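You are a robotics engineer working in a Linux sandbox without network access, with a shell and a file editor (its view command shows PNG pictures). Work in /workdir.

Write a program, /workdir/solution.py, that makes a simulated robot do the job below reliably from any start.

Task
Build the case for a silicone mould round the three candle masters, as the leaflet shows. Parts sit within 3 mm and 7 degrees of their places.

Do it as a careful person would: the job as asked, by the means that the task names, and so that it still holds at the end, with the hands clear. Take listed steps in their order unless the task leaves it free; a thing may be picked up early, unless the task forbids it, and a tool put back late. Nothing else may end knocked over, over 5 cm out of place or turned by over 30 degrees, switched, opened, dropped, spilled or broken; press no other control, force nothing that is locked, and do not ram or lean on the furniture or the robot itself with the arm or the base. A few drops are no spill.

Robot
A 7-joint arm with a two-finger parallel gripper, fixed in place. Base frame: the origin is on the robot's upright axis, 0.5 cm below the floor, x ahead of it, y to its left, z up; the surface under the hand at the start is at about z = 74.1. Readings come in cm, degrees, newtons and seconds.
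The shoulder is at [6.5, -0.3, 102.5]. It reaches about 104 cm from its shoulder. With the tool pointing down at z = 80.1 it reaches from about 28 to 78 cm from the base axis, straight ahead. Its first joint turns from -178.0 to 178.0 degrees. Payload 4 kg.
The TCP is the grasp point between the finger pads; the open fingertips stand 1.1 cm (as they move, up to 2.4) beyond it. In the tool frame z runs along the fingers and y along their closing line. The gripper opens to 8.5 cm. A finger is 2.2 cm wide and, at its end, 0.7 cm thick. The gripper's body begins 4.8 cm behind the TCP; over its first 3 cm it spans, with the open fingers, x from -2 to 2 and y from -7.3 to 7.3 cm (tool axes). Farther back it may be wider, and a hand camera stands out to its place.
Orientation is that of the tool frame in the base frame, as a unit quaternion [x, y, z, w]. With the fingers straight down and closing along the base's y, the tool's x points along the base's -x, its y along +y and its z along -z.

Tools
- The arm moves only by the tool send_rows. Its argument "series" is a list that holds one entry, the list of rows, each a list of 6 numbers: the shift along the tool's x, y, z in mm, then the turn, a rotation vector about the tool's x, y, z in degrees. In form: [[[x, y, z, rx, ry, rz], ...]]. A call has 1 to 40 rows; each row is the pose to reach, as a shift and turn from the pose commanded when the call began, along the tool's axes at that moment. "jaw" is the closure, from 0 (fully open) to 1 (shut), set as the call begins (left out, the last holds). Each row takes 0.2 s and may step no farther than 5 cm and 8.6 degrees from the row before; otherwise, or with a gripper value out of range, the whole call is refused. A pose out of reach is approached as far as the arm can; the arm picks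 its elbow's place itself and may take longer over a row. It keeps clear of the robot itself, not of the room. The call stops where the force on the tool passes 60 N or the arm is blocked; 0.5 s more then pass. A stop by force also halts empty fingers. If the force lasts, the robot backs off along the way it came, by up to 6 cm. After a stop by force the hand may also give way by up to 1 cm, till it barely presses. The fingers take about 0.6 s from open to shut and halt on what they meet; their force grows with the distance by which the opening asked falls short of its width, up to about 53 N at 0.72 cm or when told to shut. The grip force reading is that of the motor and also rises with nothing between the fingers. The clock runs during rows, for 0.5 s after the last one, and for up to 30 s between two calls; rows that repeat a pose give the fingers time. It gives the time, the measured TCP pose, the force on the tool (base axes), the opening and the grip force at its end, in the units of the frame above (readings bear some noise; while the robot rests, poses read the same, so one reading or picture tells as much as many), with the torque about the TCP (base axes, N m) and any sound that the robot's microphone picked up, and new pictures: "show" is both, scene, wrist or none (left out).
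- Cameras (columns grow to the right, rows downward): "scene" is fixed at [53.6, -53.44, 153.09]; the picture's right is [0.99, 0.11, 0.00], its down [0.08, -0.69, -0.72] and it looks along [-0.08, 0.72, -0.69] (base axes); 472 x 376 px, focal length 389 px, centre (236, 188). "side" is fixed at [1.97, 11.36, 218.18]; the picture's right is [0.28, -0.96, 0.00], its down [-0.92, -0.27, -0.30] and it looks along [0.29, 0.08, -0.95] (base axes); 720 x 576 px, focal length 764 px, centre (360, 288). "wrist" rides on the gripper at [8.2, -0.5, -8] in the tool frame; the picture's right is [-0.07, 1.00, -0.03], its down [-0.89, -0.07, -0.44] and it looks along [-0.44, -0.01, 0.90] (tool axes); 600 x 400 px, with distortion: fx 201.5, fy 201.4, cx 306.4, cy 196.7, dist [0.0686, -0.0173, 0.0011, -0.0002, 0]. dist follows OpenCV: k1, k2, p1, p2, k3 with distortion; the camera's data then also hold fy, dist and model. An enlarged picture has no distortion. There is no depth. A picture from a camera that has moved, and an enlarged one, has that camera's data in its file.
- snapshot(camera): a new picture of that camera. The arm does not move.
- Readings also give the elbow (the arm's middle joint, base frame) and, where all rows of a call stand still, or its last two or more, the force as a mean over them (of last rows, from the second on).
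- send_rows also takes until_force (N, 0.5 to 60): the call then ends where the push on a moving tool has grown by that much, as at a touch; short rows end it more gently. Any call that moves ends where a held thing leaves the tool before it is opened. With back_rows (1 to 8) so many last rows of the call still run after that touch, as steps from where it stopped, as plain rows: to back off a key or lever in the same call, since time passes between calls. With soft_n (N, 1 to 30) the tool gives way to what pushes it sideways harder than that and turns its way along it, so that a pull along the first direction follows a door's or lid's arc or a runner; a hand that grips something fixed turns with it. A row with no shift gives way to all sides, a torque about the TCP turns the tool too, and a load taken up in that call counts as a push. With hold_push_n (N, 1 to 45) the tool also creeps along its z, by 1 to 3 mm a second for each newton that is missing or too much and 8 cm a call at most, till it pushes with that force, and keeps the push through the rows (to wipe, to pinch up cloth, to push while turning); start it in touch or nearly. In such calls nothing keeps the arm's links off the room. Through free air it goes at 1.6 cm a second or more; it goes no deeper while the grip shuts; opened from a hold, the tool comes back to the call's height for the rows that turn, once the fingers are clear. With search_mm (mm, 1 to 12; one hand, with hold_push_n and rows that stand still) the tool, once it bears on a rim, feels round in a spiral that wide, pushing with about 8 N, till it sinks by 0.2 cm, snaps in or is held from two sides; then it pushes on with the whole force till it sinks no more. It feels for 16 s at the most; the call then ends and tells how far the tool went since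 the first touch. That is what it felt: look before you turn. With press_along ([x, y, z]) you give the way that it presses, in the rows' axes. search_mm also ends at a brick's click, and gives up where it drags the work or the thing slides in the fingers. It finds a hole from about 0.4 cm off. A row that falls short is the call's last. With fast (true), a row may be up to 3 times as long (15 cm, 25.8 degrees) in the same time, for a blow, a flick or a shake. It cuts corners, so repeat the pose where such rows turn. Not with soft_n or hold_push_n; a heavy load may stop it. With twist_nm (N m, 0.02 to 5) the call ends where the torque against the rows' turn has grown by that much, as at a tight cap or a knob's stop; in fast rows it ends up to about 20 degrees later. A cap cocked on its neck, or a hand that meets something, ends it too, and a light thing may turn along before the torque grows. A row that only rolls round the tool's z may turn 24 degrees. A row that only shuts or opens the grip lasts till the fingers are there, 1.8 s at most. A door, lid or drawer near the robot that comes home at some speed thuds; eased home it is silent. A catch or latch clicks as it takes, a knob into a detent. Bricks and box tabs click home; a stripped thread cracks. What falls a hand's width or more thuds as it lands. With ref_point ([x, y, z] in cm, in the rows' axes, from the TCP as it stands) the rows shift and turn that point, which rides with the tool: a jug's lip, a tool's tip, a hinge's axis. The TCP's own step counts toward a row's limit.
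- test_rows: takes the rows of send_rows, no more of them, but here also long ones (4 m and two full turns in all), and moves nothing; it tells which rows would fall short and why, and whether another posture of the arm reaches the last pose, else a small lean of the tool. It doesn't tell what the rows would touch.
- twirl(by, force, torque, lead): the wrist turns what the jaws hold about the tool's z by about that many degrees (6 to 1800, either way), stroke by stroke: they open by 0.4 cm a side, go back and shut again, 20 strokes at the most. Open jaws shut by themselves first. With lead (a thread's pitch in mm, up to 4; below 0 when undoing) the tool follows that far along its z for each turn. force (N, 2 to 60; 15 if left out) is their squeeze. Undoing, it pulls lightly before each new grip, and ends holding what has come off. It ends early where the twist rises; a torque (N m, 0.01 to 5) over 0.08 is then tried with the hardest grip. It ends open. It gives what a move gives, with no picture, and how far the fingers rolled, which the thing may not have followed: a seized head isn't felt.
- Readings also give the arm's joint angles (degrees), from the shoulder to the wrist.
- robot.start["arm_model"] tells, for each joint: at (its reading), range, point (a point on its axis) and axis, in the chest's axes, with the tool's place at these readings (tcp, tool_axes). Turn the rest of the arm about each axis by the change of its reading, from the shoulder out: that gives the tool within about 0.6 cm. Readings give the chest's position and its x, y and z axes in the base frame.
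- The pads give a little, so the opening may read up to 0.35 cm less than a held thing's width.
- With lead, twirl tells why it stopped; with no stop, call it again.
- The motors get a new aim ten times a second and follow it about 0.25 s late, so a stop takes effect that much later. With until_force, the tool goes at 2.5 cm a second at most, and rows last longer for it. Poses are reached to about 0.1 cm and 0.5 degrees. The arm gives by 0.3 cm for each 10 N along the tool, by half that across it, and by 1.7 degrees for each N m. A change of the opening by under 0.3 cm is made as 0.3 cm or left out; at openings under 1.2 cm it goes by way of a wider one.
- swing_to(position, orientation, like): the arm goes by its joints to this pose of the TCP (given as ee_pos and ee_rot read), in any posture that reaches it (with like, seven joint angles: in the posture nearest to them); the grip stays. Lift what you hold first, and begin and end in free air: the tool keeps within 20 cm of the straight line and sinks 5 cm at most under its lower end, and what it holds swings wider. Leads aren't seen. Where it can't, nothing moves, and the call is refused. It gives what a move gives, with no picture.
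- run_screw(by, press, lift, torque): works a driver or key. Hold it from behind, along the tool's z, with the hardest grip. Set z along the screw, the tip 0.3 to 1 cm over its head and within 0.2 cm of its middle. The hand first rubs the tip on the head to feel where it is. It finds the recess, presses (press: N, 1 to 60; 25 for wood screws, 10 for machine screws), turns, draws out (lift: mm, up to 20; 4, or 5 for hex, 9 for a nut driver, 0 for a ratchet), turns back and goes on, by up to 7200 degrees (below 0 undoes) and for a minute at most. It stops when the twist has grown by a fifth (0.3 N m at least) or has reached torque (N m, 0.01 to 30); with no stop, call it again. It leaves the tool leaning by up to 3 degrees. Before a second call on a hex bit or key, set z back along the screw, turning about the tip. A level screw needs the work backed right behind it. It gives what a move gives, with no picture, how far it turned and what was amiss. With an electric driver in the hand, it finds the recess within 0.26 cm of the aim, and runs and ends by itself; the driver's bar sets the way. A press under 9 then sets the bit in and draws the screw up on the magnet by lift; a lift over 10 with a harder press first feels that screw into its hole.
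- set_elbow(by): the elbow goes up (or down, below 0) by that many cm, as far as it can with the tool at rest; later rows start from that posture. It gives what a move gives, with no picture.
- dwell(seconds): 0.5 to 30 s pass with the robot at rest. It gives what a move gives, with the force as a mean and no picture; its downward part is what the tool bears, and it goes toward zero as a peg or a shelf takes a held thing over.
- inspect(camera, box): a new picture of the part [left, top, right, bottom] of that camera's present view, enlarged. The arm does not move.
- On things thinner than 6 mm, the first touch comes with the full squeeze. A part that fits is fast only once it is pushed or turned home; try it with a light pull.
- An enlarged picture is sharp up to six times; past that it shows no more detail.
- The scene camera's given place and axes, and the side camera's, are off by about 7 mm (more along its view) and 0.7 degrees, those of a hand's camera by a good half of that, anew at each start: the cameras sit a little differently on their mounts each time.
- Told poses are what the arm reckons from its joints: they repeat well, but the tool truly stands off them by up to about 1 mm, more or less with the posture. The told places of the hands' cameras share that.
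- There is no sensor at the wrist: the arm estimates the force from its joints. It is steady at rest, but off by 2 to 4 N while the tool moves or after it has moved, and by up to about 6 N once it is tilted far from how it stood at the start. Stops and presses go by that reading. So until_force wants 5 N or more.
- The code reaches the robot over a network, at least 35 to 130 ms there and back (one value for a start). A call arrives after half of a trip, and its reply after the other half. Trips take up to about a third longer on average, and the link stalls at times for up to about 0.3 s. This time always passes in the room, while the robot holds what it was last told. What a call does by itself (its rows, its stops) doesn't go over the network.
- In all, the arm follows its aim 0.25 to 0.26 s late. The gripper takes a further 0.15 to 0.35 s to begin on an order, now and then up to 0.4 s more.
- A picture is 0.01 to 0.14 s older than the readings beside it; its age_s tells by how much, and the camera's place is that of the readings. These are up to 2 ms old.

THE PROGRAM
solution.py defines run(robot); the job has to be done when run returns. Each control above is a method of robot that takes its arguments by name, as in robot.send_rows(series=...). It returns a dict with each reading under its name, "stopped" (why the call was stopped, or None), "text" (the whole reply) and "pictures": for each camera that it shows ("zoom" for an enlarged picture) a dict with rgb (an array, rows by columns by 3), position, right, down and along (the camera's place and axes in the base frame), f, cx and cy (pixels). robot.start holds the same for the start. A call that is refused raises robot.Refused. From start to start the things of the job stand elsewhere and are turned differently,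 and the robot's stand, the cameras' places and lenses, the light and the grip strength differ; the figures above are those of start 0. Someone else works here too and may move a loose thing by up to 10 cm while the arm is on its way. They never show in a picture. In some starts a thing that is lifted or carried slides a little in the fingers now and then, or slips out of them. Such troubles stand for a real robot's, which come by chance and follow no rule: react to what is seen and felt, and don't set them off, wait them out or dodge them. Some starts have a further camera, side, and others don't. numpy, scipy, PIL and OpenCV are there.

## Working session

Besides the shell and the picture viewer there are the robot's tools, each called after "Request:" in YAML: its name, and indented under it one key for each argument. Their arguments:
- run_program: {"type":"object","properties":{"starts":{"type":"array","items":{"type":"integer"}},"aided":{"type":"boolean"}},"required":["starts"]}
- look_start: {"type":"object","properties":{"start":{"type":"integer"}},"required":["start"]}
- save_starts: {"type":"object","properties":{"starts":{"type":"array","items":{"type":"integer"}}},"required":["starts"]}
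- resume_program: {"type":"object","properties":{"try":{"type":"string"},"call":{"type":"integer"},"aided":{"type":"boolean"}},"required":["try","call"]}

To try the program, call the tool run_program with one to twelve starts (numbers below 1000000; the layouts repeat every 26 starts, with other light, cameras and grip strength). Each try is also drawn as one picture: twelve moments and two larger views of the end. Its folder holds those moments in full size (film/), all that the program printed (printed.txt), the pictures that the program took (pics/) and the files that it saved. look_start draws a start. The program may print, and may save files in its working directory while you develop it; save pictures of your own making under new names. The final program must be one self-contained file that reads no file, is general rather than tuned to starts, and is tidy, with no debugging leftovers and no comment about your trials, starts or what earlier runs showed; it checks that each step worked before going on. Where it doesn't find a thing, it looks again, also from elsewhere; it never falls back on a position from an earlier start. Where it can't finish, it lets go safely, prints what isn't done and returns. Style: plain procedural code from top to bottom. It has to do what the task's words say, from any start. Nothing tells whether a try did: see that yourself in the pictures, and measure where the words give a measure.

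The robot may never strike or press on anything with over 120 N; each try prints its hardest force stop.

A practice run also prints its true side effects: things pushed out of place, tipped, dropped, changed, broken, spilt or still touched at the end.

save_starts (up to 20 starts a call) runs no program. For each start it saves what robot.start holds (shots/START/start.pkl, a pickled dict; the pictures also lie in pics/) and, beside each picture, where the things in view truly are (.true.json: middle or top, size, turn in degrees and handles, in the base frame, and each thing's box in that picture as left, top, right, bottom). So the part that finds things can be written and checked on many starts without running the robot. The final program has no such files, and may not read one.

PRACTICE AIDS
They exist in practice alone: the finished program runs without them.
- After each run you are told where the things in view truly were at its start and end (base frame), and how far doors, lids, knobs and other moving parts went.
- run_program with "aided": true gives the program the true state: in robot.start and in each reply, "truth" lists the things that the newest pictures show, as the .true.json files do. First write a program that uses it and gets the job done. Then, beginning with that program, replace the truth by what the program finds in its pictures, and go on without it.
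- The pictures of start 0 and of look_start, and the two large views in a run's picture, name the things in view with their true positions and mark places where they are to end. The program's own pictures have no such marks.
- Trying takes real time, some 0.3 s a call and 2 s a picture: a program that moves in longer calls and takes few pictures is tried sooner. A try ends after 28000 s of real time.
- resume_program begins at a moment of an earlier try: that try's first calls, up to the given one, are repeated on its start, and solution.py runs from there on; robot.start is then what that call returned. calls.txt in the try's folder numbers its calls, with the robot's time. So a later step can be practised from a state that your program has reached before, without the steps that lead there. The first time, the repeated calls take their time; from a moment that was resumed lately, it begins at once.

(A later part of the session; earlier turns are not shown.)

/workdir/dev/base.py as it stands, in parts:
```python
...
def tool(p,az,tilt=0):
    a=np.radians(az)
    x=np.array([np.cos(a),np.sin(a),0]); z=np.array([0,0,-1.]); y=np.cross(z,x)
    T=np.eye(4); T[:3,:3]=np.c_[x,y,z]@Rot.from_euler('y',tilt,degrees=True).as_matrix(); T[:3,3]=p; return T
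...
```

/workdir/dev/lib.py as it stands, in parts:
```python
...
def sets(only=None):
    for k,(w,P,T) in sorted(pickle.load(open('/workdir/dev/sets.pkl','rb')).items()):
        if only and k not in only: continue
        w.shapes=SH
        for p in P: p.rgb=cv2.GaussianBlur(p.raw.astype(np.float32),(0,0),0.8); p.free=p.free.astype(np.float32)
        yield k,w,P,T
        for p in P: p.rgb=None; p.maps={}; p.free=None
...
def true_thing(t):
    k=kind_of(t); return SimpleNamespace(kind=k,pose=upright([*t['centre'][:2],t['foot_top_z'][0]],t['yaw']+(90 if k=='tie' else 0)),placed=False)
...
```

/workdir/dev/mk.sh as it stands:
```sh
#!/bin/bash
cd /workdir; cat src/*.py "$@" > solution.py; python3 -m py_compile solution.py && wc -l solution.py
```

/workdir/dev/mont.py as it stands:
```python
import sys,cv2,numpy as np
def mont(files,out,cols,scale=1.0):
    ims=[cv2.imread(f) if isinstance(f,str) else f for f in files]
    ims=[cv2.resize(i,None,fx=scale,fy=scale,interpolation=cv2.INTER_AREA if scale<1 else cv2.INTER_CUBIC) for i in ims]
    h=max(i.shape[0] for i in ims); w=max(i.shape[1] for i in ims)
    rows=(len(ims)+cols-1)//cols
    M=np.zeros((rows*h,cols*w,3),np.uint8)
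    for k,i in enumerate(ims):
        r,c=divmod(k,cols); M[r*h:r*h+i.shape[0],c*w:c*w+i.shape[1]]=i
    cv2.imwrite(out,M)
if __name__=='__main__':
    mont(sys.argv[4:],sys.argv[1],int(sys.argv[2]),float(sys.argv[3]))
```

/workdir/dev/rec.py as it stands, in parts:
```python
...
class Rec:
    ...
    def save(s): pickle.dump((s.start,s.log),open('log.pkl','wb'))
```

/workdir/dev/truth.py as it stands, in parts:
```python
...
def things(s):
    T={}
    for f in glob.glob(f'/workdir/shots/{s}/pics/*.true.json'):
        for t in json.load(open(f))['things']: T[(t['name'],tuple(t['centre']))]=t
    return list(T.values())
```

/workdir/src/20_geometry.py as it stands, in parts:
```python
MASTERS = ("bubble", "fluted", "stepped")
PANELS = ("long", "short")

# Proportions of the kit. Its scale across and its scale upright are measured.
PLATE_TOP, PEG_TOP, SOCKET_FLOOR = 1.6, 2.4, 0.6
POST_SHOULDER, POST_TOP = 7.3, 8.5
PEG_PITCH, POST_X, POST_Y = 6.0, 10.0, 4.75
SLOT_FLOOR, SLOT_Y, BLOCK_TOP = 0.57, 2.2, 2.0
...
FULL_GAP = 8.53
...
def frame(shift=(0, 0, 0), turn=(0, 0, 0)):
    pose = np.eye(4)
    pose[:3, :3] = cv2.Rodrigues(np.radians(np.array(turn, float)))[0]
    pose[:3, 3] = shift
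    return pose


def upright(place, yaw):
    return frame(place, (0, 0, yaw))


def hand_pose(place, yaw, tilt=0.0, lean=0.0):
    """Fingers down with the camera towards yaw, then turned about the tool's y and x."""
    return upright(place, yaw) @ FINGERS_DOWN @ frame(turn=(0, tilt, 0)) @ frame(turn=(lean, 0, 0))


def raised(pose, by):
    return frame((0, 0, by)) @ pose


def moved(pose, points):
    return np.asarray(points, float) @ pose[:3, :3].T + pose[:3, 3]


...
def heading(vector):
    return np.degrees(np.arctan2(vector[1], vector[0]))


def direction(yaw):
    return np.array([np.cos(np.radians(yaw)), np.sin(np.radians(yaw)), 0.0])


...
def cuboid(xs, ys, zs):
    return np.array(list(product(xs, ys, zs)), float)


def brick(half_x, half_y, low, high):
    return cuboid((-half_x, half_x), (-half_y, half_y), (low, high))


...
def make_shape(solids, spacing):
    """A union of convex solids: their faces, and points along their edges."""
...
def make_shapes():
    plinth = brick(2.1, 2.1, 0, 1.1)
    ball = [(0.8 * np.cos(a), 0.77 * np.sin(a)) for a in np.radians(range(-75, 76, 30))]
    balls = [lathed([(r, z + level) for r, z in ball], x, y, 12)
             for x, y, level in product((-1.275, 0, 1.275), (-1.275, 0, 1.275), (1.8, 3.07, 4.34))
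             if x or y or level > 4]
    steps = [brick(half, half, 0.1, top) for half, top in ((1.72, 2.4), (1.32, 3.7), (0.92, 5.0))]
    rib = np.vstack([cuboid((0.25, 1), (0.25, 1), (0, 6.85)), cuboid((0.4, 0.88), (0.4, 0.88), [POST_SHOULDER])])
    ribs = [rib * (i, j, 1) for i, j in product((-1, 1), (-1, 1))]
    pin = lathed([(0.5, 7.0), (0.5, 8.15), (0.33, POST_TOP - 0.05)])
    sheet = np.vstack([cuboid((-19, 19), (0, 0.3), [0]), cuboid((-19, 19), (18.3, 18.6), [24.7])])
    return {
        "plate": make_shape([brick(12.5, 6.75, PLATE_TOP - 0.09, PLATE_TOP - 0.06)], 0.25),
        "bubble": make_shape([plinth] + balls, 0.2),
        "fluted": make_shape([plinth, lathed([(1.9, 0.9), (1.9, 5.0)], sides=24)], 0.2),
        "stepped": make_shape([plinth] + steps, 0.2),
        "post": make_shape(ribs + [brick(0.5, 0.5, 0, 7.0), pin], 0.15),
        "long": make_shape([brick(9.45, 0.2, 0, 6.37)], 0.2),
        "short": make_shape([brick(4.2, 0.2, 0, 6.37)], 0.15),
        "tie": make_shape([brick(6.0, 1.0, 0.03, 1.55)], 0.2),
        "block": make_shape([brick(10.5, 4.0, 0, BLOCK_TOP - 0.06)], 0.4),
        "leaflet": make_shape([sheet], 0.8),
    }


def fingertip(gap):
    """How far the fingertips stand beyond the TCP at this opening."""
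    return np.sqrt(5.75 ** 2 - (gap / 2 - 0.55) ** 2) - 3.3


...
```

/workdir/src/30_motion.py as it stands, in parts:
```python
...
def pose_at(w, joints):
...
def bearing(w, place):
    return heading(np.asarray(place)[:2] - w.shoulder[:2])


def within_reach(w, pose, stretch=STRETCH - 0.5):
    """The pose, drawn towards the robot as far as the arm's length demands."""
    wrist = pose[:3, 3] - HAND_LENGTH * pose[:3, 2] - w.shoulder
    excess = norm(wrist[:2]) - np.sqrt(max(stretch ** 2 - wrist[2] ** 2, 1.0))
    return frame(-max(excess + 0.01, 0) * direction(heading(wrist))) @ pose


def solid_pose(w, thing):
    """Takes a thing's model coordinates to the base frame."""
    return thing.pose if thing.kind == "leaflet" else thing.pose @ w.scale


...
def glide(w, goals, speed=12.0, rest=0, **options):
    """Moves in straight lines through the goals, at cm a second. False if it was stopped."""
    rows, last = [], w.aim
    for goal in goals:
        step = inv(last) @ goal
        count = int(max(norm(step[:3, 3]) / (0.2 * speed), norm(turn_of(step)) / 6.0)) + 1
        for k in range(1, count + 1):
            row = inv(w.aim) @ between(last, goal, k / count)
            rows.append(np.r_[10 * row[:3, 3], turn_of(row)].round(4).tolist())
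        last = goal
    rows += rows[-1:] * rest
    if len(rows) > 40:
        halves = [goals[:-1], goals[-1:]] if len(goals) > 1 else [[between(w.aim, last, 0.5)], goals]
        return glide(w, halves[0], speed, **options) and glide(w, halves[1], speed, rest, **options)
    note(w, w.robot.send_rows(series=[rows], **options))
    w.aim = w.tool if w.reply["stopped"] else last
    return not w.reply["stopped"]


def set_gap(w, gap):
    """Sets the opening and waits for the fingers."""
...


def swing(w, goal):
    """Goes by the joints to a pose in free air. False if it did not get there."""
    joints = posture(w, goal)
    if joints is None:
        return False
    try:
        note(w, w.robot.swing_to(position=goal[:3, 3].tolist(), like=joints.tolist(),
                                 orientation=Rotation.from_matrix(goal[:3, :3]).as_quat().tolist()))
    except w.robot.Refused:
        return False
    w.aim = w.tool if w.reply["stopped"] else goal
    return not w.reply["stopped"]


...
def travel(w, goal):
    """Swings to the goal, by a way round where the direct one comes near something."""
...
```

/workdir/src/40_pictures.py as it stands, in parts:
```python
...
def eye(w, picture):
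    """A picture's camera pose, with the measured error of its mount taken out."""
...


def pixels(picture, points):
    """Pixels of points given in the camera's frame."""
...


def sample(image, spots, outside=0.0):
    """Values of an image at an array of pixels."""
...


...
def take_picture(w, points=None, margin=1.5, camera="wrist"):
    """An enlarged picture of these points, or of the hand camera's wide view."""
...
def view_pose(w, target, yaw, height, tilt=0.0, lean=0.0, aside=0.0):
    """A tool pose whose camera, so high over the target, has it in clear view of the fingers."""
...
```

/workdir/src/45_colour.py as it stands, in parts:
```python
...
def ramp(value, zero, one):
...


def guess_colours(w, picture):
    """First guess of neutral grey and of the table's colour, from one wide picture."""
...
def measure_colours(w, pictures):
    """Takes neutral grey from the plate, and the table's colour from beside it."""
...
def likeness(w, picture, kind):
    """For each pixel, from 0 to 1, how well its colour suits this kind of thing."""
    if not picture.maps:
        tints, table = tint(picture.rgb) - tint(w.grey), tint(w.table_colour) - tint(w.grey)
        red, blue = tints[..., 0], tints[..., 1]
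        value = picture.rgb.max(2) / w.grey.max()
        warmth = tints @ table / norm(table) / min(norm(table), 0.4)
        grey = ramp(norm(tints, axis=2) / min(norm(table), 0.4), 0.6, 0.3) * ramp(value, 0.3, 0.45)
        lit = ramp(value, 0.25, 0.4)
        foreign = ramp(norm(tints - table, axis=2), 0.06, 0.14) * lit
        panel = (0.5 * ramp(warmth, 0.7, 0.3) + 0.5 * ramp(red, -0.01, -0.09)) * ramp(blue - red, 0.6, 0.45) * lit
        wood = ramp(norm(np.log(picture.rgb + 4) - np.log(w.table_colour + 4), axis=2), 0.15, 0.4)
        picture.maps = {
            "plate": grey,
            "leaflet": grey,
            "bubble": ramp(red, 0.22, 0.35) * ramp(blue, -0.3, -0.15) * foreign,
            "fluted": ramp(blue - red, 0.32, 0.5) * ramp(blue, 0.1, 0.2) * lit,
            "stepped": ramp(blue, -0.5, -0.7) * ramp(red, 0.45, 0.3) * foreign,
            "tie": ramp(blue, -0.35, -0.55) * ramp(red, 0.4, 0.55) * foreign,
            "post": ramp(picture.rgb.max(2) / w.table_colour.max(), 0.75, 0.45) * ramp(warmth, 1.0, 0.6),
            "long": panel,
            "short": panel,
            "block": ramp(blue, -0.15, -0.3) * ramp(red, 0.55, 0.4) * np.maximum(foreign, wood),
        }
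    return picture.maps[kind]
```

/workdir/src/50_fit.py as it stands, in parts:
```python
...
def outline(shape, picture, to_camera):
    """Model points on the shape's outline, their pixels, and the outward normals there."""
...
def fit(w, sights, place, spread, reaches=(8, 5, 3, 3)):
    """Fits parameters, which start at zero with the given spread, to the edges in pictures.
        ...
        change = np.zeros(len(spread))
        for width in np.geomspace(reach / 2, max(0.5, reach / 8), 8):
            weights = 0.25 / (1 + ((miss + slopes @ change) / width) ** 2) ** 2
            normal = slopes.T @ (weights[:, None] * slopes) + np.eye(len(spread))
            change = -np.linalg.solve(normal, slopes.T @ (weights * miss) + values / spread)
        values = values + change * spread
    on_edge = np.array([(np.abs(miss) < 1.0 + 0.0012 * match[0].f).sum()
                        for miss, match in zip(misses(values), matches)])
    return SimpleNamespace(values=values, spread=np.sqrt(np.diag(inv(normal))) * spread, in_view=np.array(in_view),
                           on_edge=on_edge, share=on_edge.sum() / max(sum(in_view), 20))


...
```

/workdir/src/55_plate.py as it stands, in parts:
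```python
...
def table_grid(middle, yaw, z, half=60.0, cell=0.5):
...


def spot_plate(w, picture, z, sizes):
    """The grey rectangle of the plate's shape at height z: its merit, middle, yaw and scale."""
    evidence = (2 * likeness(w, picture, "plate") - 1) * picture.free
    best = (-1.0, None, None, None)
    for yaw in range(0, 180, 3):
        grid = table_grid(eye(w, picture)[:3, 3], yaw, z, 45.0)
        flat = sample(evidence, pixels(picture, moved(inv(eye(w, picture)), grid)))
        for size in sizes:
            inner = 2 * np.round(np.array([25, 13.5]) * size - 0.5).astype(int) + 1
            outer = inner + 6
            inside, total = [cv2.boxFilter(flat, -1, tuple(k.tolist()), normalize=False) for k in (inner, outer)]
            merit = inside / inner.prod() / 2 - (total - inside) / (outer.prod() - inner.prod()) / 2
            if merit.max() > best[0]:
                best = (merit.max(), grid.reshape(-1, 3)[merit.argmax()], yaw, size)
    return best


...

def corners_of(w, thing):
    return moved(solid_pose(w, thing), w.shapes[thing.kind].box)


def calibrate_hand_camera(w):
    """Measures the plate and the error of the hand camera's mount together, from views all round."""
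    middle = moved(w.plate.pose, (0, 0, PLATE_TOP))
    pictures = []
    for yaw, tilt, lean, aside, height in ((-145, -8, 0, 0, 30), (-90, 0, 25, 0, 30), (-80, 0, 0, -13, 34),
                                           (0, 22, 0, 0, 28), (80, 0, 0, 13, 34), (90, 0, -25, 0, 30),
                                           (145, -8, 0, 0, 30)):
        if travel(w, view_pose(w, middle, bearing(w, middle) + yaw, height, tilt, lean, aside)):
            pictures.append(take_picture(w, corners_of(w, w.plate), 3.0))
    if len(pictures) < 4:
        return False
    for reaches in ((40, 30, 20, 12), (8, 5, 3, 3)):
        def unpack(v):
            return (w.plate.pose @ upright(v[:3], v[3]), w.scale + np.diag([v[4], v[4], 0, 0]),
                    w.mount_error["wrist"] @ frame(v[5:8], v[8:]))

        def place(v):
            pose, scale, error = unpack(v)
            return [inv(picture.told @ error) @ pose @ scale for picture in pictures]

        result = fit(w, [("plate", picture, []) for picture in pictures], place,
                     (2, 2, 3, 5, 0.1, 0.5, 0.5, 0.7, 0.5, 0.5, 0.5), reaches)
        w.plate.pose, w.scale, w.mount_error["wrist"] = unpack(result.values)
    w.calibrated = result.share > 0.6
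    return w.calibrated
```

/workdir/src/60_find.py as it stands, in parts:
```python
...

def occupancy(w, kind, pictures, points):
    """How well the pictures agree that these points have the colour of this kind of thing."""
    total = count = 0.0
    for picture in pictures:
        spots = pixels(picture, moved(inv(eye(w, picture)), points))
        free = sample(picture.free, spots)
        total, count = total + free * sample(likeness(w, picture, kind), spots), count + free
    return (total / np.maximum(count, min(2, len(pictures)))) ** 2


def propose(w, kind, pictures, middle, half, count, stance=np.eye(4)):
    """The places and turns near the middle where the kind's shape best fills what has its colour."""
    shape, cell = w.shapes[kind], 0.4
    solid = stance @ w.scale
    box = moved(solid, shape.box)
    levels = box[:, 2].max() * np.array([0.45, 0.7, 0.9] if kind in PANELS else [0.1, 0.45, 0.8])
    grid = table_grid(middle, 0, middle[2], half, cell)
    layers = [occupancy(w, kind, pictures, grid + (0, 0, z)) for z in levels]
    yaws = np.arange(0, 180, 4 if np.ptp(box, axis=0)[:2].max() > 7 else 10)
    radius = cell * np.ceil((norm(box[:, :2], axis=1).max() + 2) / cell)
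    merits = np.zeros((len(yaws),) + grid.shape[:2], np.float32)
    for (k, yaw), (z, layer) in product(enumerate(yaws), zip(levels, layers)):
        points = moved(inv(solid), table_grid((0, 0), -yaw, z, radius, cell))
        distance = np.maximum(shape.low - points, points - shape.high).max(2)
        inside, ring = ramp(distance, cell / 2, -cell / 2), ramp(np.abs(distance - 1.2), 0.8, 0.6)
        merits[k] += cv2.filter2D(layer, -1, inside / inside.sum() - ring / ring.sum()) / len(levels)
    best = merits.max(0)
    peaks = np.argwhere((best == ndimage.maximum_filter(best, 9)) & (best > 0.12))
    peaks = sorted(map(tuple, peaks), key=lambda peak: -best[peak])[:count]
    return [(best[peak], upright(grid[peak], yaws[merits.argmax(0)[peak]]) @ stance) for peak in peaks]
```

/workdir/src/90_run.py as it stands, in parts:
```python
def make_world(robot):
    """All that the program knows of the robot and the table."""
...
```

View /workdir/pics/m1.png

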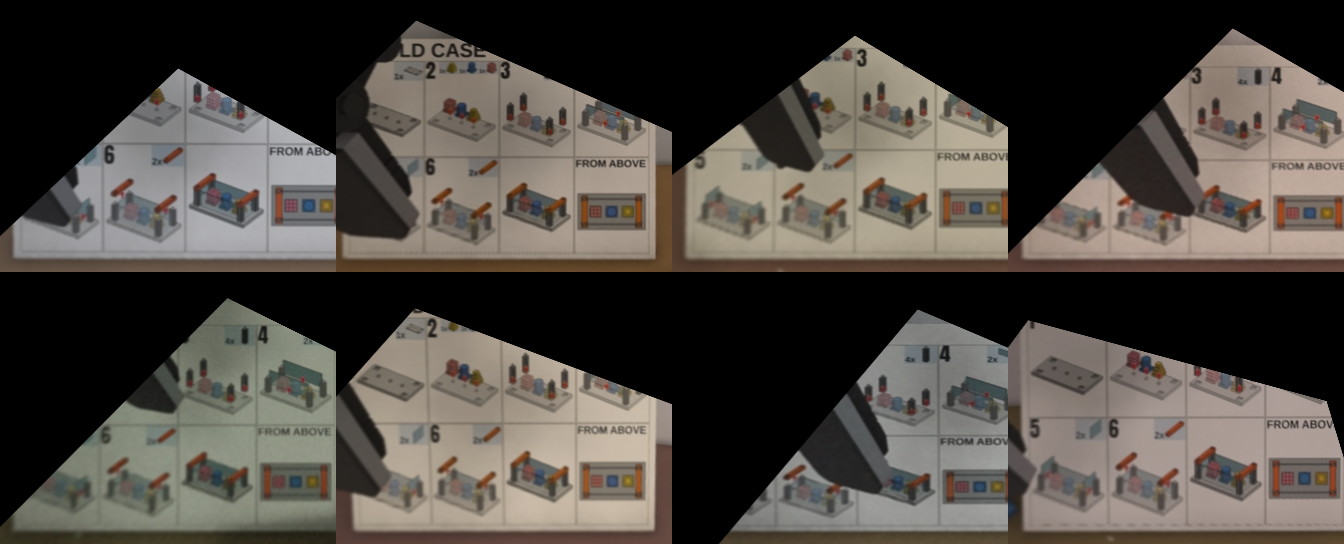

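```bash
cd /workdir && cat > src/62_leaflet.py <<'E'
def hunt(merit, span, step, count):
    """The parameters, within the span of zero, that have most merit: a random search that narrows."""
    dice = np.random.default_rng(0)
    trials = dice.uniform(-1, 1, (count, len(span))) * span
    for width in np.geomspace(2, 0.3, 8):
        best = trials[np.argsort(-merit(trials))[:30]]
        trials = np.repeat(best, 30, 0) + dice.normal(size=(900, len(span))) * step * width
        trials = np.vstack([best, trials.clip(np.negative(span), span)])
    return best[0]


def find_leaflet(w, pictures):
    """Finds the white sheet that leans behind the plate. False if it is not seen."""
    marks = [(x, 0.03 * sign, sign) for x, sign in product(np.linspace(-0.45, 0.45, 7), (-1, 1))]
    marks += [(side * (0.5 - 0.03 * sign), up, sign)
              for side, up, sign in product((-1, 1), (0.04, 0.12, 0.2, 0.3), (-1, 1))]
    across, up, signs = np.array(marks).T
    behind = upright(w.plate.pose[:3, 3], bearing(w, w.plate.pose[:3, 3]) - 90) @ frame((0, 20, 0))

    def merit(trials):
        x, y, yaw, width, lean = trials.T[..., None] + np.reshape((0, 0, 0, 40, 30), (5, 1, 1))
        flat = x + 1j * y + width * (across + 1j * up * np.sin(np.radians(lean))) * np.exp(1j * np.radians(yaw))
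        points = np.dstack([flat.real, flat.imag, width * up * np.cos(np.radians(lean))])
        return occupancy(w, "leaflet", pictures, moved(behind, points), 0.5) @ signs / (signs > 0).sum()

    x, y, yaw, width, lean = hunt(merit, (30, 25, 75, 9, 12), (1, 1, 2, 1.5, 3), 60000)
    pose = behind @ upright((x, y, 0), yaw) @ frame(turn=(-30 - lean, 0, 0))

    def unpack(v):
        return pose @ frame(v[:3], v[3:6]) @ np.diag([1 + width / 40 + v[6]] * 3 + [1])

    result = fit(w, [("leaflet", picture, w.things) for picture in pictures],
                 lambda v: [inv(eye(w, picture)) @ unpack(v) for picture in pictures],
                 (1, 1, 1, 3, 2, 2, 0.05), (14, 10, 6, 4))
    return unpack(result.values), result, (x,y,yaw,width,lean), merit(np.array([(x,y,yaw,width,lean)]))


E
python3 - <<'E'
s=open('/workdir/src/60_find.py').read()
s=s.replace("def occupancy(w, kind, pictures, points):","def occupancy(w, kind, pictures, points, unseen=0.0):")
s=s.replace("    return (total / np.maximum(count, min(2, len(pictures)))) ** 2","    lacking = np.maximum(min(2, len(pictures)) - count, 0)\n    return ((total + lacking * np.sqrt(unseen)) / (count + lacking)) ** 2")
open('/workdir/src/60_find.py','w').write(s)
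s=open('/workdir/src/20_geometry.py').read()
s=s.replace("    sheet = np.vstack([cuboid((-19, 19), (0, 0.3), [0]), cuboid((-19, 19), (18.3, 18.6), [24.7])])\n","")
s=s.replace("make_shape([sheet], 0.8)","make_shape([brick(20, 0.1, 0, 28.5)], 0.8)")
open('/workdir/src/20_geometry.py','w').write(s)
E
cat > dev/t1.py <<'E'
from lib import *
ims=[]
for k,w,P,T in sets():
    if k==4: continue
    S=P[3:]
    measure_colours(w,[p for p in P if not p.cal][3:])
    h=[t for t in T if 'post' in t['name']][0]['size'][2]/8.5
    w.plate.pose=raised(w.plate.pose,1.6*(1-h)); w.scale[2,2]=h
    t0=time.time();pose,r,v,m=find_leaflet(w,P[:3]+[p for p in P if p.cal])
    print(k,m,np.array(v),r.values,'%.2f %.1fs'%(r.share,time.time()-t0))
    u,v=np.meshgrid(np.linspace(-22,22,264),np.linspace(31,-2,198)); Q=moved(pose,np.dstack([u,v*0,v]))
    A=[(sample(p.rgb,q),sample(p.free,q)[...,None]) for p in P for q in [pixels(p,moved(inv(eye(w,p)),Q))]]
    ims.append((sum(a*b for a,b in A)/(sum(b for a,b in A)+1e-3))[:,:,::-1].astype('uint8'))
mont(ims,'pics/m1.png',5,1)
E
python3 dev/t1.py
```

```text
1 [0.95] [ 1.17 -1.87  6.95  2.13  2.83] [ 0.47  0.12  0.41  6.8  -0.64  2.05 -0.01] 0.99 1.5s
2 [0.96] [  0.22  -2.65  -3.69  -0.29 -10.83] [-0.77  0.63  0.41 -7.96  0.2   0.4   0.  ] 0.98 1.2s
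3 [1.] [ -1.36  -2.87  10.97   1.97 -12.  ] [-0.7   0.27  0.08 -7.27  0.75  0.54 -0.  ] 0.94 1.1s
5 [1.] [-9.03 -5.61  8.83  2.11  9.45] [-0.34 -0.01  0.22  4.88  0.36 -0.09 -0.02] 1.00 1.1s
6 [0.98] [ 15.54  -2.81 -11.93   4.96  11.19] [ 0.05 -0.35  0.06 10.43  0.97 -0.84 -0.05] 0.96 1.0s
7 [1.] [  3.5   -0.63   6.8   -4.08 -10.16] [-0.39  0.5   0.17 -5.28 -0.3   1.06  0.02] 0.93 1.1s
8 [0.96] [-14.66   8.2    9.54   1.4   10.77] [-0.22  0.7   0.66  4.93 -0.91 -0.54  0.03] 0.95 1.1s
9 [0.97] [ 9.97 -1.68 -9.88  3.49 12.  ] [-0.44 -0.1   0.38  5.59  0.22 -1.8  -0.02] 0.92 1.1s
11 [0.99] [-5.52  7.66 -0.83  4.77  7.24] [-0.85  0.3   0.51  3.18  0.06 -1.65 -0.01] 0.89 1.1s
14 [0.96] [  5.38   0.25 -12.35   0.35  -2.04] [ 0.09 -0.02  0.42 -1.26 -0.85  0.94 -0.06] 0.99 1.0s
20 [0.91] [ 12.69   4.53 -14.64  -1.32   3.35] [ 0.66  0.2   0.27  1.2  -1.6   3.06 -0.03] 0.98 1.1s
22 [0.89] [-13.53  10.24  10.84   3.32 -11.98] [-0.2   0.85  0.06 -0.3   0.44 -0.12  0.02] 0.90 1.2s
23 [1.] [-2.97 14.62  1.    1.67  4.43] [-0.69  0.19  0.79  4.03  0.08  0.12 -0.01] 0.99 1.1s
```

View /workdir/pics/m1.png

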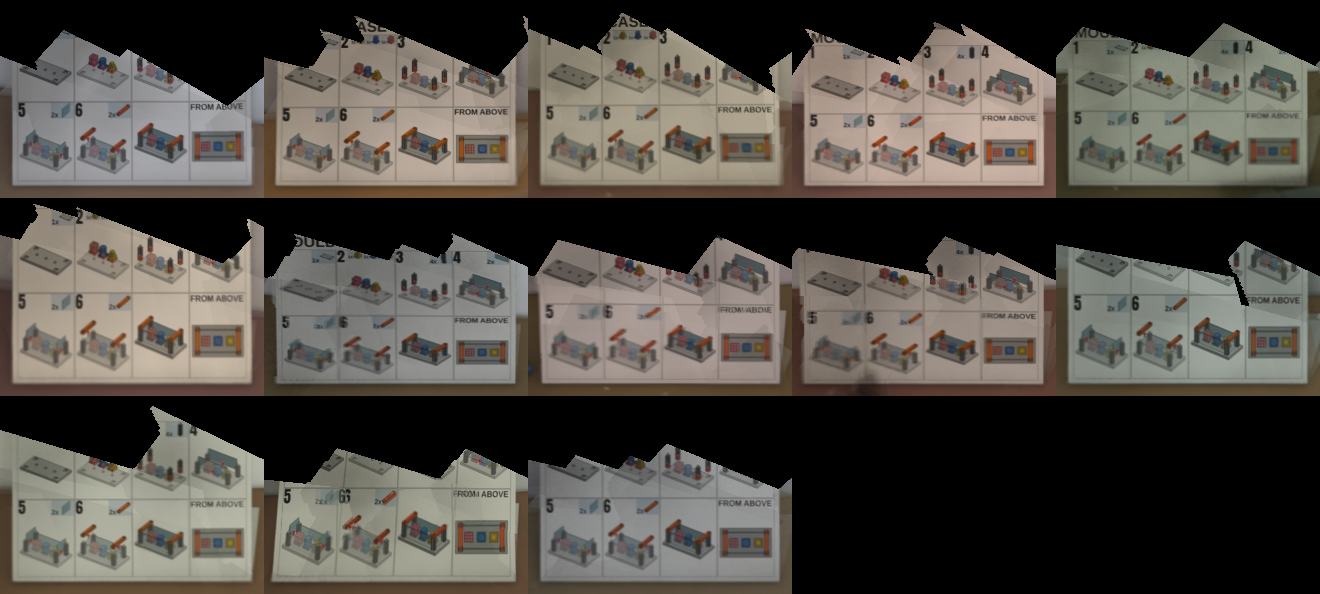

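```bash
cd /workdir && python3 - <<'E'
s=open('src/62_leaflet.py').read()
s=s.replace("(30, 25, 75, 9, 12), (1, 1, 2, 1.5, 3)","(30, 25, 50, 9, 6), (1, 1, 2, 1.5, 2)")
i=s.index("    return unpack(result.values)")
s=s[:i]+'''    if result.share < 0.6:
        return False
    w.leaflet = add_thing(w, "leaflet", unpack(result.values))
    return True


def read_order(w, pictures):
    """The masters from left to right in the leaflet's view from above, or None."""
    points = cuboid(np.arange(10.5, 18.5, 0.1), [0], np.arange(4, 9.5, 0.1))
    columns = {}
    for kind in MASTERS:
        ink = occupancy(w, kind, pictures, moved(w.leaflet.pose, points)).reshape(80, -1)
        patch = ndimage.uniform_filter(ink, 11)
        if patch.max() < 0.2:
            return None
        columns[kind] = patch.max(1).argmax()
    return sorted(MASTERS, key=columns.get)


'''
open('src/62_leaflet.py','w').write(s)
s=open('src/60_find.py').read()
s=s.replace("    return [(best[peak], upright(grid[peak], yaws[merits.argmax(0)[peak]]) @ stance) for peak in peaks]","    return [upright(grid[peak], yaws[merits[(..., *peak)].argmax()]) @ stance for peak in peaks]")
s+='''def add_thing(w, kind, pose):
    w.things.append(SimpleNamespace(kind=kind, pose=pose, placed=False))
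    return w.things[-1]


def group_of(w, kind):
    """The things that stand together with this one, and their poses from it: a long panel's rack."""
    if kind != "long":
        return [(kind, np.eye(4))]
    shifts = {"long": (0, 0, SLOT_FLOOR), "short": (0, 2 * SLOT_Y, SLOT_FLOOR), "block": (0, SLOT_Y, 0)}
    return [(member, frame(moved(w.scale, shift))) for member, shift in shifts.items()]


def fit_on_table(w, group, pose, pictures, others, reaches=(6, 4, 3)):
    """Refines the place and the turn of a group of things that rests on the table."""
    members = [SimpleNamespace(kind=kind, pose=pose @ offset) for kind, offset in group]
    views = [(picture, inv(eye(w, picture))) for picture in pictures]

    def unpack(v):
        return upright(pose[:3, 3] + v[:3], v[3]) @ frame(-pose[:3, 3]) @ pose

    sights = [(m.kind, picture, others + [n for n in members if n is not m]) for m in members for picture, _ in views]
    result = fit(w, sights, lambda v: [view @ unpack(v) @ offset @ w.scale for _, offset in group for _, view in views],
                 (1, 1, 0.08, 15), reaches)
    result.pose = unpack(result.values)
    return result


def recognise(w, group, pose, pictures, others):
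    """The best fit of the group near a proposed pose, over the turns that its colour leaves open."""
    kind = group[0][0]
    middle = moved(pose @ w.scale, w.shapes[kind].box).mean(0)
    showing = [p for p in pictures if sample(p.free, pixels(p, moved(inv(eye(w, p)), [middle])))[0] > 0.5]
    showing = sorted(showing, key=lambda p: norm(eye(w, p)[:3, 3] - middle) / p.f)[:4] or pictures[:1]
    turns = (0, 180) if len(group) > 1 else (0,) if kind in PANELS + ("tie",) or pose[2, 2] < 0.9 else (0, 30, -30)
    results = [fit_on_table(w, group, pose @ upright((0, 0, 0), turn), showing, others) for turn in turns]
    return max(results, key=lambda result: result.share)


def overlaps(w, kind, pose, others):
    """Whether a thing at this pose would have its middle in, or right over, one of the others."""
    middle = moved(pose @ w.scale, w.shapes[kind].box).mean(0)
    for thing in others:
        shape, point = w.shapes[thing.kind], moved(inv(solid_pose(w, thing)), middle)
        axes = slice(2 if thing.kind == "plate" else 3)
        if ((point > shape.low - 0.5) & (point < shape.high + 0.5))[axes].all():
            return True
    return False


'''
open('src/60_find.py','w').write(s)
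E
cat > dev/t1.py <<'E'
from lib import *
for k,w,P,T in sets():
    if k==4: continue
    S=[p for p in P if p.cal]
    measure_colours(w,[p for p in P if not p.cal][3:])
    th=[true_thing(t) for t in T]; t0=time.time(); 
    out='%2d %s %s'%(k,find_leaflet(w,P[:3]+S),''.join(a[0] for a in read_order(w,P) or '-'))
    for kind,n in dict(bubble=1,fluted=1,stepped=1,tie=2,post=4,long=2).items():
        pr=propose(w,kind,S,w.plate.pose[:3,3],68,n+(6 if kind=='long' else 2))
        out+=' | '+kind[:2]
        for pose in pr:
            if overlaps(w,kind,pose,w.things): continue
            r=recognise(w,group_of(w,kind),pose,S,w.things); pose=r.pose; m=r.share
            t=min([t for t in th if t.kind==kind],key=lambda t:norm((t.pose-pose)[:2,3]))
            d=norm((t.pose-pose)[:2,3]); sym={'tie':180,'long':360}.get(kind,90)
            a=(heading(pose[:2,0])-heading(t.pose[:2,0])+sym/2)%sym-sym/2
            out+=(' %.2f'%m).replace('0.','.')+('X' if d>3 else '(%.1f,%d)'%(d,a) if d>.25 or abs(a)>3 else '')
    print(out,'%.1fs'%(time.time()-t0))
E
python3 dev/t1.py
```

```text
 1 True bfs | bu .85 | fl .92 | st .93 | ti .99 .85(0.9,0) | po .86 .92 .97 .96 .44X .34X | lo .95 .89 .51X .46X .50X .42X .22X .27X 5.6s
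 2 True bfs | bu .76 | fl .92 | st .79 | ti .96 .86 | po .93 .83 .90 .91 .49X .44X | lo .12X .91 .09X .88 .56X .32X .38X .56X 5.6s
 3 True bfs | bu .81 | fl .87 | st .89 | ti .94 1.00 | po .91(0.1,3) .79 .92 .83(0.1,-6) .34X | lo .89 .86(0.4,0) .05X .05X .13X .42X .05X .49X 5.3s
 5 True bfs | bu .78 | fl .81 | st .90 | ti .91 1.00 | po .74 .84 .83(0.1,-3) .88 .40X | lo .70(0.4,0) .12X .65 .06X .44X .38X .41X .39X 5.3s
 6 True bfs | bu .84 | fl .83 | st .92 | ti .80 1.00 | po .91 .77(0.1,-3) .89 .75(0.1,-4) .56X .61X | lo .93 .61X .50X .50X .56X .86 .32X .33X 5.6s
 7 True bfs | bu .91 | fl .90 | st .92 | ti 1.00 .83 | po .87 .86 .83 .93 .29X | lo .97 .89 .20X .14X .16X .16X .17X .23X 5.4s
 8 True bfs | bu .82 | fl .92 | st .76 | ti .88 .98 | po .93 .90 .86 .80 .57X | lo .93 .14X .14X .18X .16X .12X .22X .31X 5.1s
 9 True bfs | bu .78 | fl .75(0.3,0) | st .90 | ti .96 1.00(0.3,0) | po .89 .93 .86 .83 .29X .00X | lo .87 .88 .43X .47X .47X .35X 5.5s
11 True bfs | bu .80 | fl .95 | st .80 | ti .89 .87 | po .85 .87 .95 .70(0.6,-41) .50X .00X | lo .94 .52X .93 .56X .61X .54X .60X .38X 5.6s
14 True bfs | bu .79(0.1,5) | fl .93 | st .87 | ti .94 .83 | po .74 .86 .75 .91 .41X .00X | lo .82 .86(0.3,0) .41X .16X .32X .05X 5.0s
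20 True - | bu .65 | fl .75(0.3,0) | st .75 | ti .84 .89 | po .88 .76 .85 .86 .42X | lo .61(0.4,0) .71(0.8,0) .51X .40X .32X .31X 5.3s
22 True bfs | bu .75 | fl .89 | st .74 | ti .92 .99 | po .84 .78 .83 .88(0.5,1) .59X .17X | lo .66(0.3,0) .93(0.6,0) .13X .40X .07X .28X .71X .68X 5.4s
23 True bfs | bu .75(0.1,4) | fl .84 | st .89 | ti .98(0.3,0) .96(0.3,0) | po .89 .88 .86 .89 .58X .47X | lo .90 .17X .88 .44X .45X .52X .09X .23X 5.5s
```

```bash
cd /workdir
python3 - <<'E'
s=open('src/45_colour.py').read()
s=s.replace('''        wood = ramp(norm(np.log(picture.rgb + 4) - np.log(w.table_colour + 4), axis=2), 0.15, 0.4)
''','''        wood = ramp(picture.rgb.max(2) / w.table_colour.max(), 1.0, 1.3)
''')
s=s.replace('''            "plate": grey,
''','''            "table": ramp(norm(tints - table, axis=2) / norm(table), 0.6, 0.35),
            "plate": grey,
''')
s=s.replace("(0.5 * ramp(warmth, 0.7, 0.3) + 0.5 * ramp(red, -0.01, -0.09))","(0.45 * ramp(warmth, 0.7, 0.3) + 0.55 * ramp(red, -0.02, -0.1))")
open('src/45_colour.py','w').write(s)

s=open('src/30_motion.py').read()
s=s.replace('''    except w.robot.Refused:
        return False
''','''    except w.robot.Refused:
        here = np.array(w.reply["joint angles"])
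        return np.abs(joints - here).max() > 40 and swing(w, pose_at(w, (here + joints) / 2)) and swing(w, goal)
''')
open('src/30_motion.py','w').write(s)

s=open('src/55_plate.py').read()
a=s.index('def spot_plate'); b=s.index('def corners_of'); c=s.index('def calibrate_hand_camera')
s=s[:a]+'''def spot_plate(w, picture, middle, half):
    """The grey rectangle of the plate's shape near the middle, at its height: merit, place, yaw and scale."""
    grey, table = [likeness(w, picture, kind) for kind in ("plate", "table")]
    maps = np.dstack([2 * grey - 1, 0.5 + 0.5 * table - 1.5 * grey]) * picture.free[..., None]
    best = (-1.0, None, None, None)
    for yaw in range(0, 180, 3):
        grid = table_grid(middle, yaw, middle[2], half + 22)
        flat = sample(maps, pixels(picture, moved(inv(eye(w, picture)), grid)))
        near = norm(grid - middle, axis=2) < half
        for size in np.geomspace(0.68, 1.45, 20):
            inner = 2 * np.round(np.array([25, 13.5]) * size - 0.5).astype(int) + 1
            outer = inner + 6
            inside, total = [cv2.boxFilter(flat, -1, tuple(k.tolist()), normalize=False) for k in (inner, outer)]
            merit = near * (inside[..., 0] / inner.prod() + (total - inside)[..., 1] / (outer.prod() - inner.prod())) / 2
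            if merit.max() > best[0]:
                best = (merit.max(), grid.reshape(-1, 3)[merit.argmax()], yaw, size)
    return best


def overlook(w, side, z, yaw=-90):
    """A tool pose for a wide view of the table, so many degrees aside of its middle."""
    place = (w.shoulder + 54 * direction(w.ahead + side)) * (1, 1, 0) + (0, 0, z)
    return within_reach(w, hand_pose(place, w.ahead + side + yaw, lean=-yaw / 8))


def find_plate(w):
    """Finds the plate in two views, which give its height and scale. False if it is not seen."""
    scene = w.robot.start["pictures"]["scene"]
    level = w.home[2, 3] - 28
    w.ahead = bearing(w, scene["position"] + scene["along"] * (level - scene["position"][2]) / scene["along"][2])
    for side in (-14, 2, -28, 16, -42, 30):
        if not travel(w, overlook(w, side, level + 34)):
            continue
        picture = take_picture(w)
        guess_colours(w, picture)
        merit, middle, _, _ = spot_plate(w, picture, np.r_[w.tool[:2, 3], level], 35)
        rays = []
        for aside in (0, -14):
            if merit > 0.5 and travel(w, view_pose(w, middle, bearing(w, middle) - 90, 42, lean=6, aside=aside)):
                picture = take_picture(w)
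                merit, middle, yaw, size = spot_plate(w, picture, middle, 8)
                rays.append((eye(w, picture)[:3, 3], middle))
        if len(rays) < 2 or merit < 0.6:
            continue
        (eye_a, middle_a), (eye_b, middle_b) = rays
        depth = np.linalg.lstsq(np.c_[middle_a - eye_a, eye_b - middle_b], eye_b - eye_a, rcond=None)[0][1]
        if 0.7 < size * depth < 1.4:
            w.scale = np.diag([size * depth, size * depth, 1.0, 1.0])
            w.things.clear()
            w.plate = add_thing(w, "plate", upright(eye_b + depth * (middle_b - eye_b) - (0, 0, PLATE_TOP), yaw))
            if calibrate_hand_camera(w):
                return True
    return False


'''+s[b:c]+'''def fit_plate_and_mount(w, pictures, height_spread, reaches):
    """Refines the plate's pose and scale together with the error of the hand camera's mount."""
    def unpack(v):
        return (w.plate.pose @ upright(v[:3], v[3]), w.scale + np.diag([v[4], v[4], 0, 0]),
                w.mount_error["wrist"] @ frame(v[5:8], v[8:]))

    def place(v):
        pose, scale, error = unpack(v)
        return [inv(picture.told @ error) @ pose @ scale for picture in pictures]

    result = fit(w, [("plate", picture, []) for picture in pictures], place,
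                 (2, 2, height_spread, 5, 0.1, 0.5, 0.5, 0.7, 0.5, 0.5, 0.5), reaches)
    if result.share > 0.55:
        w.plate.pose, w.scale, w.mount_error["wrist"] = unpack(result.values)
    return result.share > 0.55


def touch_plate(w):
    """Takes the plate's height from a light touch between its pegs. False if it is not felt."""
    spot = min(moved(solid_pose(w, w.plate), cuboid((-3, 3), [0], [PLATE_TOP])), key=lambda p: norm(p - w.shoulder))
    contact = hand_pose(spot + (0, 0, fingertip(0)), bearing(w, spot) + 90)
    if not travel(w, within_reach(w, raised(contact, 12))):
        return False
    glide(w, [raised(contact, 1.0)], jaw=1.0, rest=2)
    felt = not glide(w, [raised(contact, -0.9)], speed=0.6, until_force=6)
    error = w.tool[2, 3] - contact[2, 3]
    glide(w, [within_reach(w, raised(contact, 14))])
    set_gap(w, FULL_GAP)
    if felt and abs(error) < 0.6:
        w.plate.pose = raised(w.plate.pose, error)
    return felt and abs(error) < 0.6


def calibrate_hand_camera(w):
    """Measures the plate and the error of the hand camera's mount, from views all round and a touch."""
    middle = moved(w.plate.pose, (0, 0, PLATE_TOP))
    pictures = []
    for yaw, tilt, lean, aside, height in ((-145, -8, 0, 0, 30), (-90, 0, 22, 0, 30), (-80, 0, 0, -13, 34),
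                                           (0, 18, 0, 0, 30), (80, 0, 0, 13, 34), (90, 0, -22, 0, 30),
                                           (145, -8, 0, 0, 30)):
        if travel(w, view_pose(w, middle, bearing(w, middle) + yaw, height, tilt, lean, aside)):
            pictures.append(take_picture(w, corners_of(w, w.plate), 3.0))
    if len(pictures) < 4 or not fit_plate_and_mount(w, pictures, 3.0, (40, 30, 20, 12, 8, 5, 3)):
        return False
    if touch_plate(w):
        fit_plate_and_mount(w, pictures, 0.002, (12, 8, 5, 3, 3))
    measure_colours(w, pictures)
    w.calibrated = True
    return True


'''
open('src/55_plate.py','w').write(s)

s=open('src/60_find.py').read()
s=s.replace("def propose(w, kind, pictures, middle, half, count, stance=np.eye(4)):","def propose(w, kind, pictures, middle, half, stance=np.eye(4)):")
s=s.replace("(best > 0.12))","(best > 0.2))").replace("key=lambda peak: -best[peak])[:count]","key=lambda peak: -best[peak])[:25]")
s=s.replace('''grid = table_grid(middle, 0, middle[2], half, cell)''','''grid = table_grid(middle, 0, w.plate.pose[2, 3], half, cell)''')
open('src/60_find.py','w').write(s)

s=open('src/50_fit.py').read()
s=s.replace('''    return SimpleNamespace(values=values, spread=np.sqrt(np.diag(inv(normal))) * spread, in_view=np.array(in_view),
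                           on_edge=on_edge, share=on_edge.sum() / max(sum(in_view), 20))''','''    return SimpleNamespace(values=values, spread=np.sqrt(np.diag(inv(normal))) * spread, in_view=np.array(in_view),
                           on_edge=on_edge, share=on_edge.sum() / max(sum(in_view), 20))''')
open('src/50_fit.py','w').write(s)

s=open('src/20_geometry.py').read()
s=s.replace('''PANELS = ("long", "short")
''','''PANELS = ("long", "short")
COUNTS = {"bubble": 1, "fluted": 1, "stepped": 1, "post": 4, "tie": 2, "long": 2, "short": 2}
NAMES = {"bubble": "bubble master", "fluted": "fluted master", "stepped": "stepped master",
         "post": "corner post", "long": "long panel", "short": "short panel", "tie": "tie bar"}
''')
open('src/20_geometry.py','w').write(s)
s=open('src/90_run.py').read()
s=s.replace("    w.aim = w.tool\n","    w.aim = w.home = w.tool\n")
open('src/90_run.py','w').write(s)
E
cat > src/65_survey.py <<'E'
# ---------------------------------------------------------------- the survey of the table

def things_of(w, *kinds):
    return [thing for thing in w.things if thing.kind in kinds]


def all_but(w, *things):
    return [other for other in w.things if not any(other is thing for thing in things)]


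def find_kind(w, kind, pictures):
    """Adds the things of this kind that the pictures show. True once all of them are known."""
    group = group_of(w, kind)
    proposals = propose(w, kind, pictures, w.plate.pose[:3, 3], 76) if len(things_of(w, kind)) < COUNTS[kind] else []
    for pose in proposals:
        if len(things_of(w, kind)) < COUNTS[kind] and not overlaps(w, kind, pose, w.things):
            result = recognise(w, group, pose, pictures, w.things)
            on_edge, in_view = [count.reshape(len(group), -1).sum(1) for count in (result.on_edge, result.in_view)]
            if result.share > 0.66 and (on_edge > 0.45 * np.maximum(in_view, 80)).all():
                for member, offset in group:
                    add_thing(w, member, result.pose @ offset)
    return len(things_of(w, kind)) == COUNTS[kind]


def measure_heights(w, pictures):
    """Fits the kit's upright scale to the posts and masters. The top of the plate stays where it is."""
    things = things_of(w, "post", *MASTERS)
    pairs = list(product(range(len(things)), pictures))

    def place(v):
        stretch = frame((0, 0, -PLATE_TOP * v[-1])) @ (w.scale + np.diag([0, 0, v[-1], 0]))
        poses = [t.pose @ upright((x, y, 0), yaw) @ stretch for t, (x, y, yaw) in zip(things, v[:-1].reshape(-1, 3))]
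        return [inv(eye(w, picture)) @ poses[k] for k, picture in pairs]

    values = fit(w, [(things[k].kind, picture, all_but(w, things[k])) for k, picture in pairs], place,
                 (0.3, 0.3, 5) * len(things) + (0.15,), (10, 7, 5, 3, 3)).values
    for thing, (x, y, yaw) in zip(things, values[:-1].reshape(-1, 3)):
        thing.pose = thing.pose @ upright((x, y, 0), yaw)
    for thing in w.things:
        thing.pose = raised(thing.pose, -PLATE_TOP * values[-1])
    w.scale[2, 2] += values[-1]


def survey(w):
    """Looks over the table, from further sides while something is missing. True if all is found."""
    w.overview = []
    for yaw, sides, height in ((-90, range(40, -66, -15), 31), (90, range(-40, 66, 15), 33),
                               (-120, range(55, -66, -12), 29)):
        for side in sides:
            if travel(w, overlook(w, side, w.plate.pose[2, 3] + height, yaw)):
                w.overview.append(take_picture(w))
        found = [bool(things_of(w, "leaflet")) or find_leaflet(w, w.overview)]
        found += [find_kind(w, kind, w.overview) for kind in MASTERS + ("post",)]
        if things_of(w, "post"):
            measure_heights(w, w.overview)
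        if all([found[0]] + [find_kind(w, kind, w.overview) for kind in COUNTS if kind != "short"]):
            return True
    return False


def calibrate_scene_camera(w):
    """Measures the error of the fixed camera's mount from the plate and the parts around it."""
    things = [w.plate] + things_of(w, "post", "tie", *MASTERS)
    close = take_picture(w, corners_of(w, w.plate), 5.0, "scene")
    pictures = [close] + [take_picture(w, corners_of(w, thing), 4.0, "scene") for thing in things[1:]]
    _, spots, normals = outline(w.shapes["plate"], close, inv(close.told) @ solid_pose(w, w.plate))
    grey = likeness(w, close, "plate")

    def merit(shifts):
        return sum(np.sign(-k) * sample(grey, spots + k * normals + shifts[:, None]).mean(1) for k in (-8, -3, 3, 8))

    right, down = np.degrees(hunt(merit, (0.06 * close.f,) * 2, (2, 2), 2000) / close.f)
    error = frame(turn=(down, -right, 0))
    for count, reaches in ((1, (12, 8, 5)), (len(things), (20, 14, 10, 6, 4, 3))):
        pairs = list(zip(things, pictures))[:count]
        result = fit(w, [(thing.kind, picture, all_but(w, thing)) for thing, picture in pairs],
                     lambda v: [inv(p.told @ error @ frame(v[:3], v[3:])) @ solid_pose(w, t) for t, p in pairs],
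                     (0.7, 0.7, 1.2, 0.7, 0.7, 0.7), reaches)
        error = error @ frame(result.values[:3], result.values[3:])
    w.mount_error["scene"] = error
    return result


E
cat > dev/h1.py <<'E'

def dump(w,name='w.pkl',pics=()):
    d={k:v for k,v in vars(w).items() if k not in('robot','shapes','overview')}
    d['robot']=SimpleNamespace(start=w.robot.start)
    pickle.dump(d,open(name,'wb'))
def run(robot):
    robot=Rec(robot)
    try:
        w=make_world(robot)
        global touch_plate
        tp=touch_plate
        def touch_plate(w):
            z=w.plate.pose[2,3]; r=tp(w); print('touch',r,'%.2f'%(w.plate.pose[2,3]-z),end=' '); return r
        ok=find_plate(w); t1=w.reply['time_s']
        ok2=survey(w)
        r=calibrate_scene_camera(w)
        print(ok,ok2,t1,w.reply['time_s'],w.plate.pose[:3,3].round(2),np.diag(w.scale)[1:3].round(3),len(w.things),len(w.overview),read_order(w,w.overview),(r.on_edge/(r.in_view+.1)).round(1))
        dump(w)
    finally: robot.save()
E
dev/mk.sh dev/rec.py dev/h1.py
```

```text
972 solution.py
```

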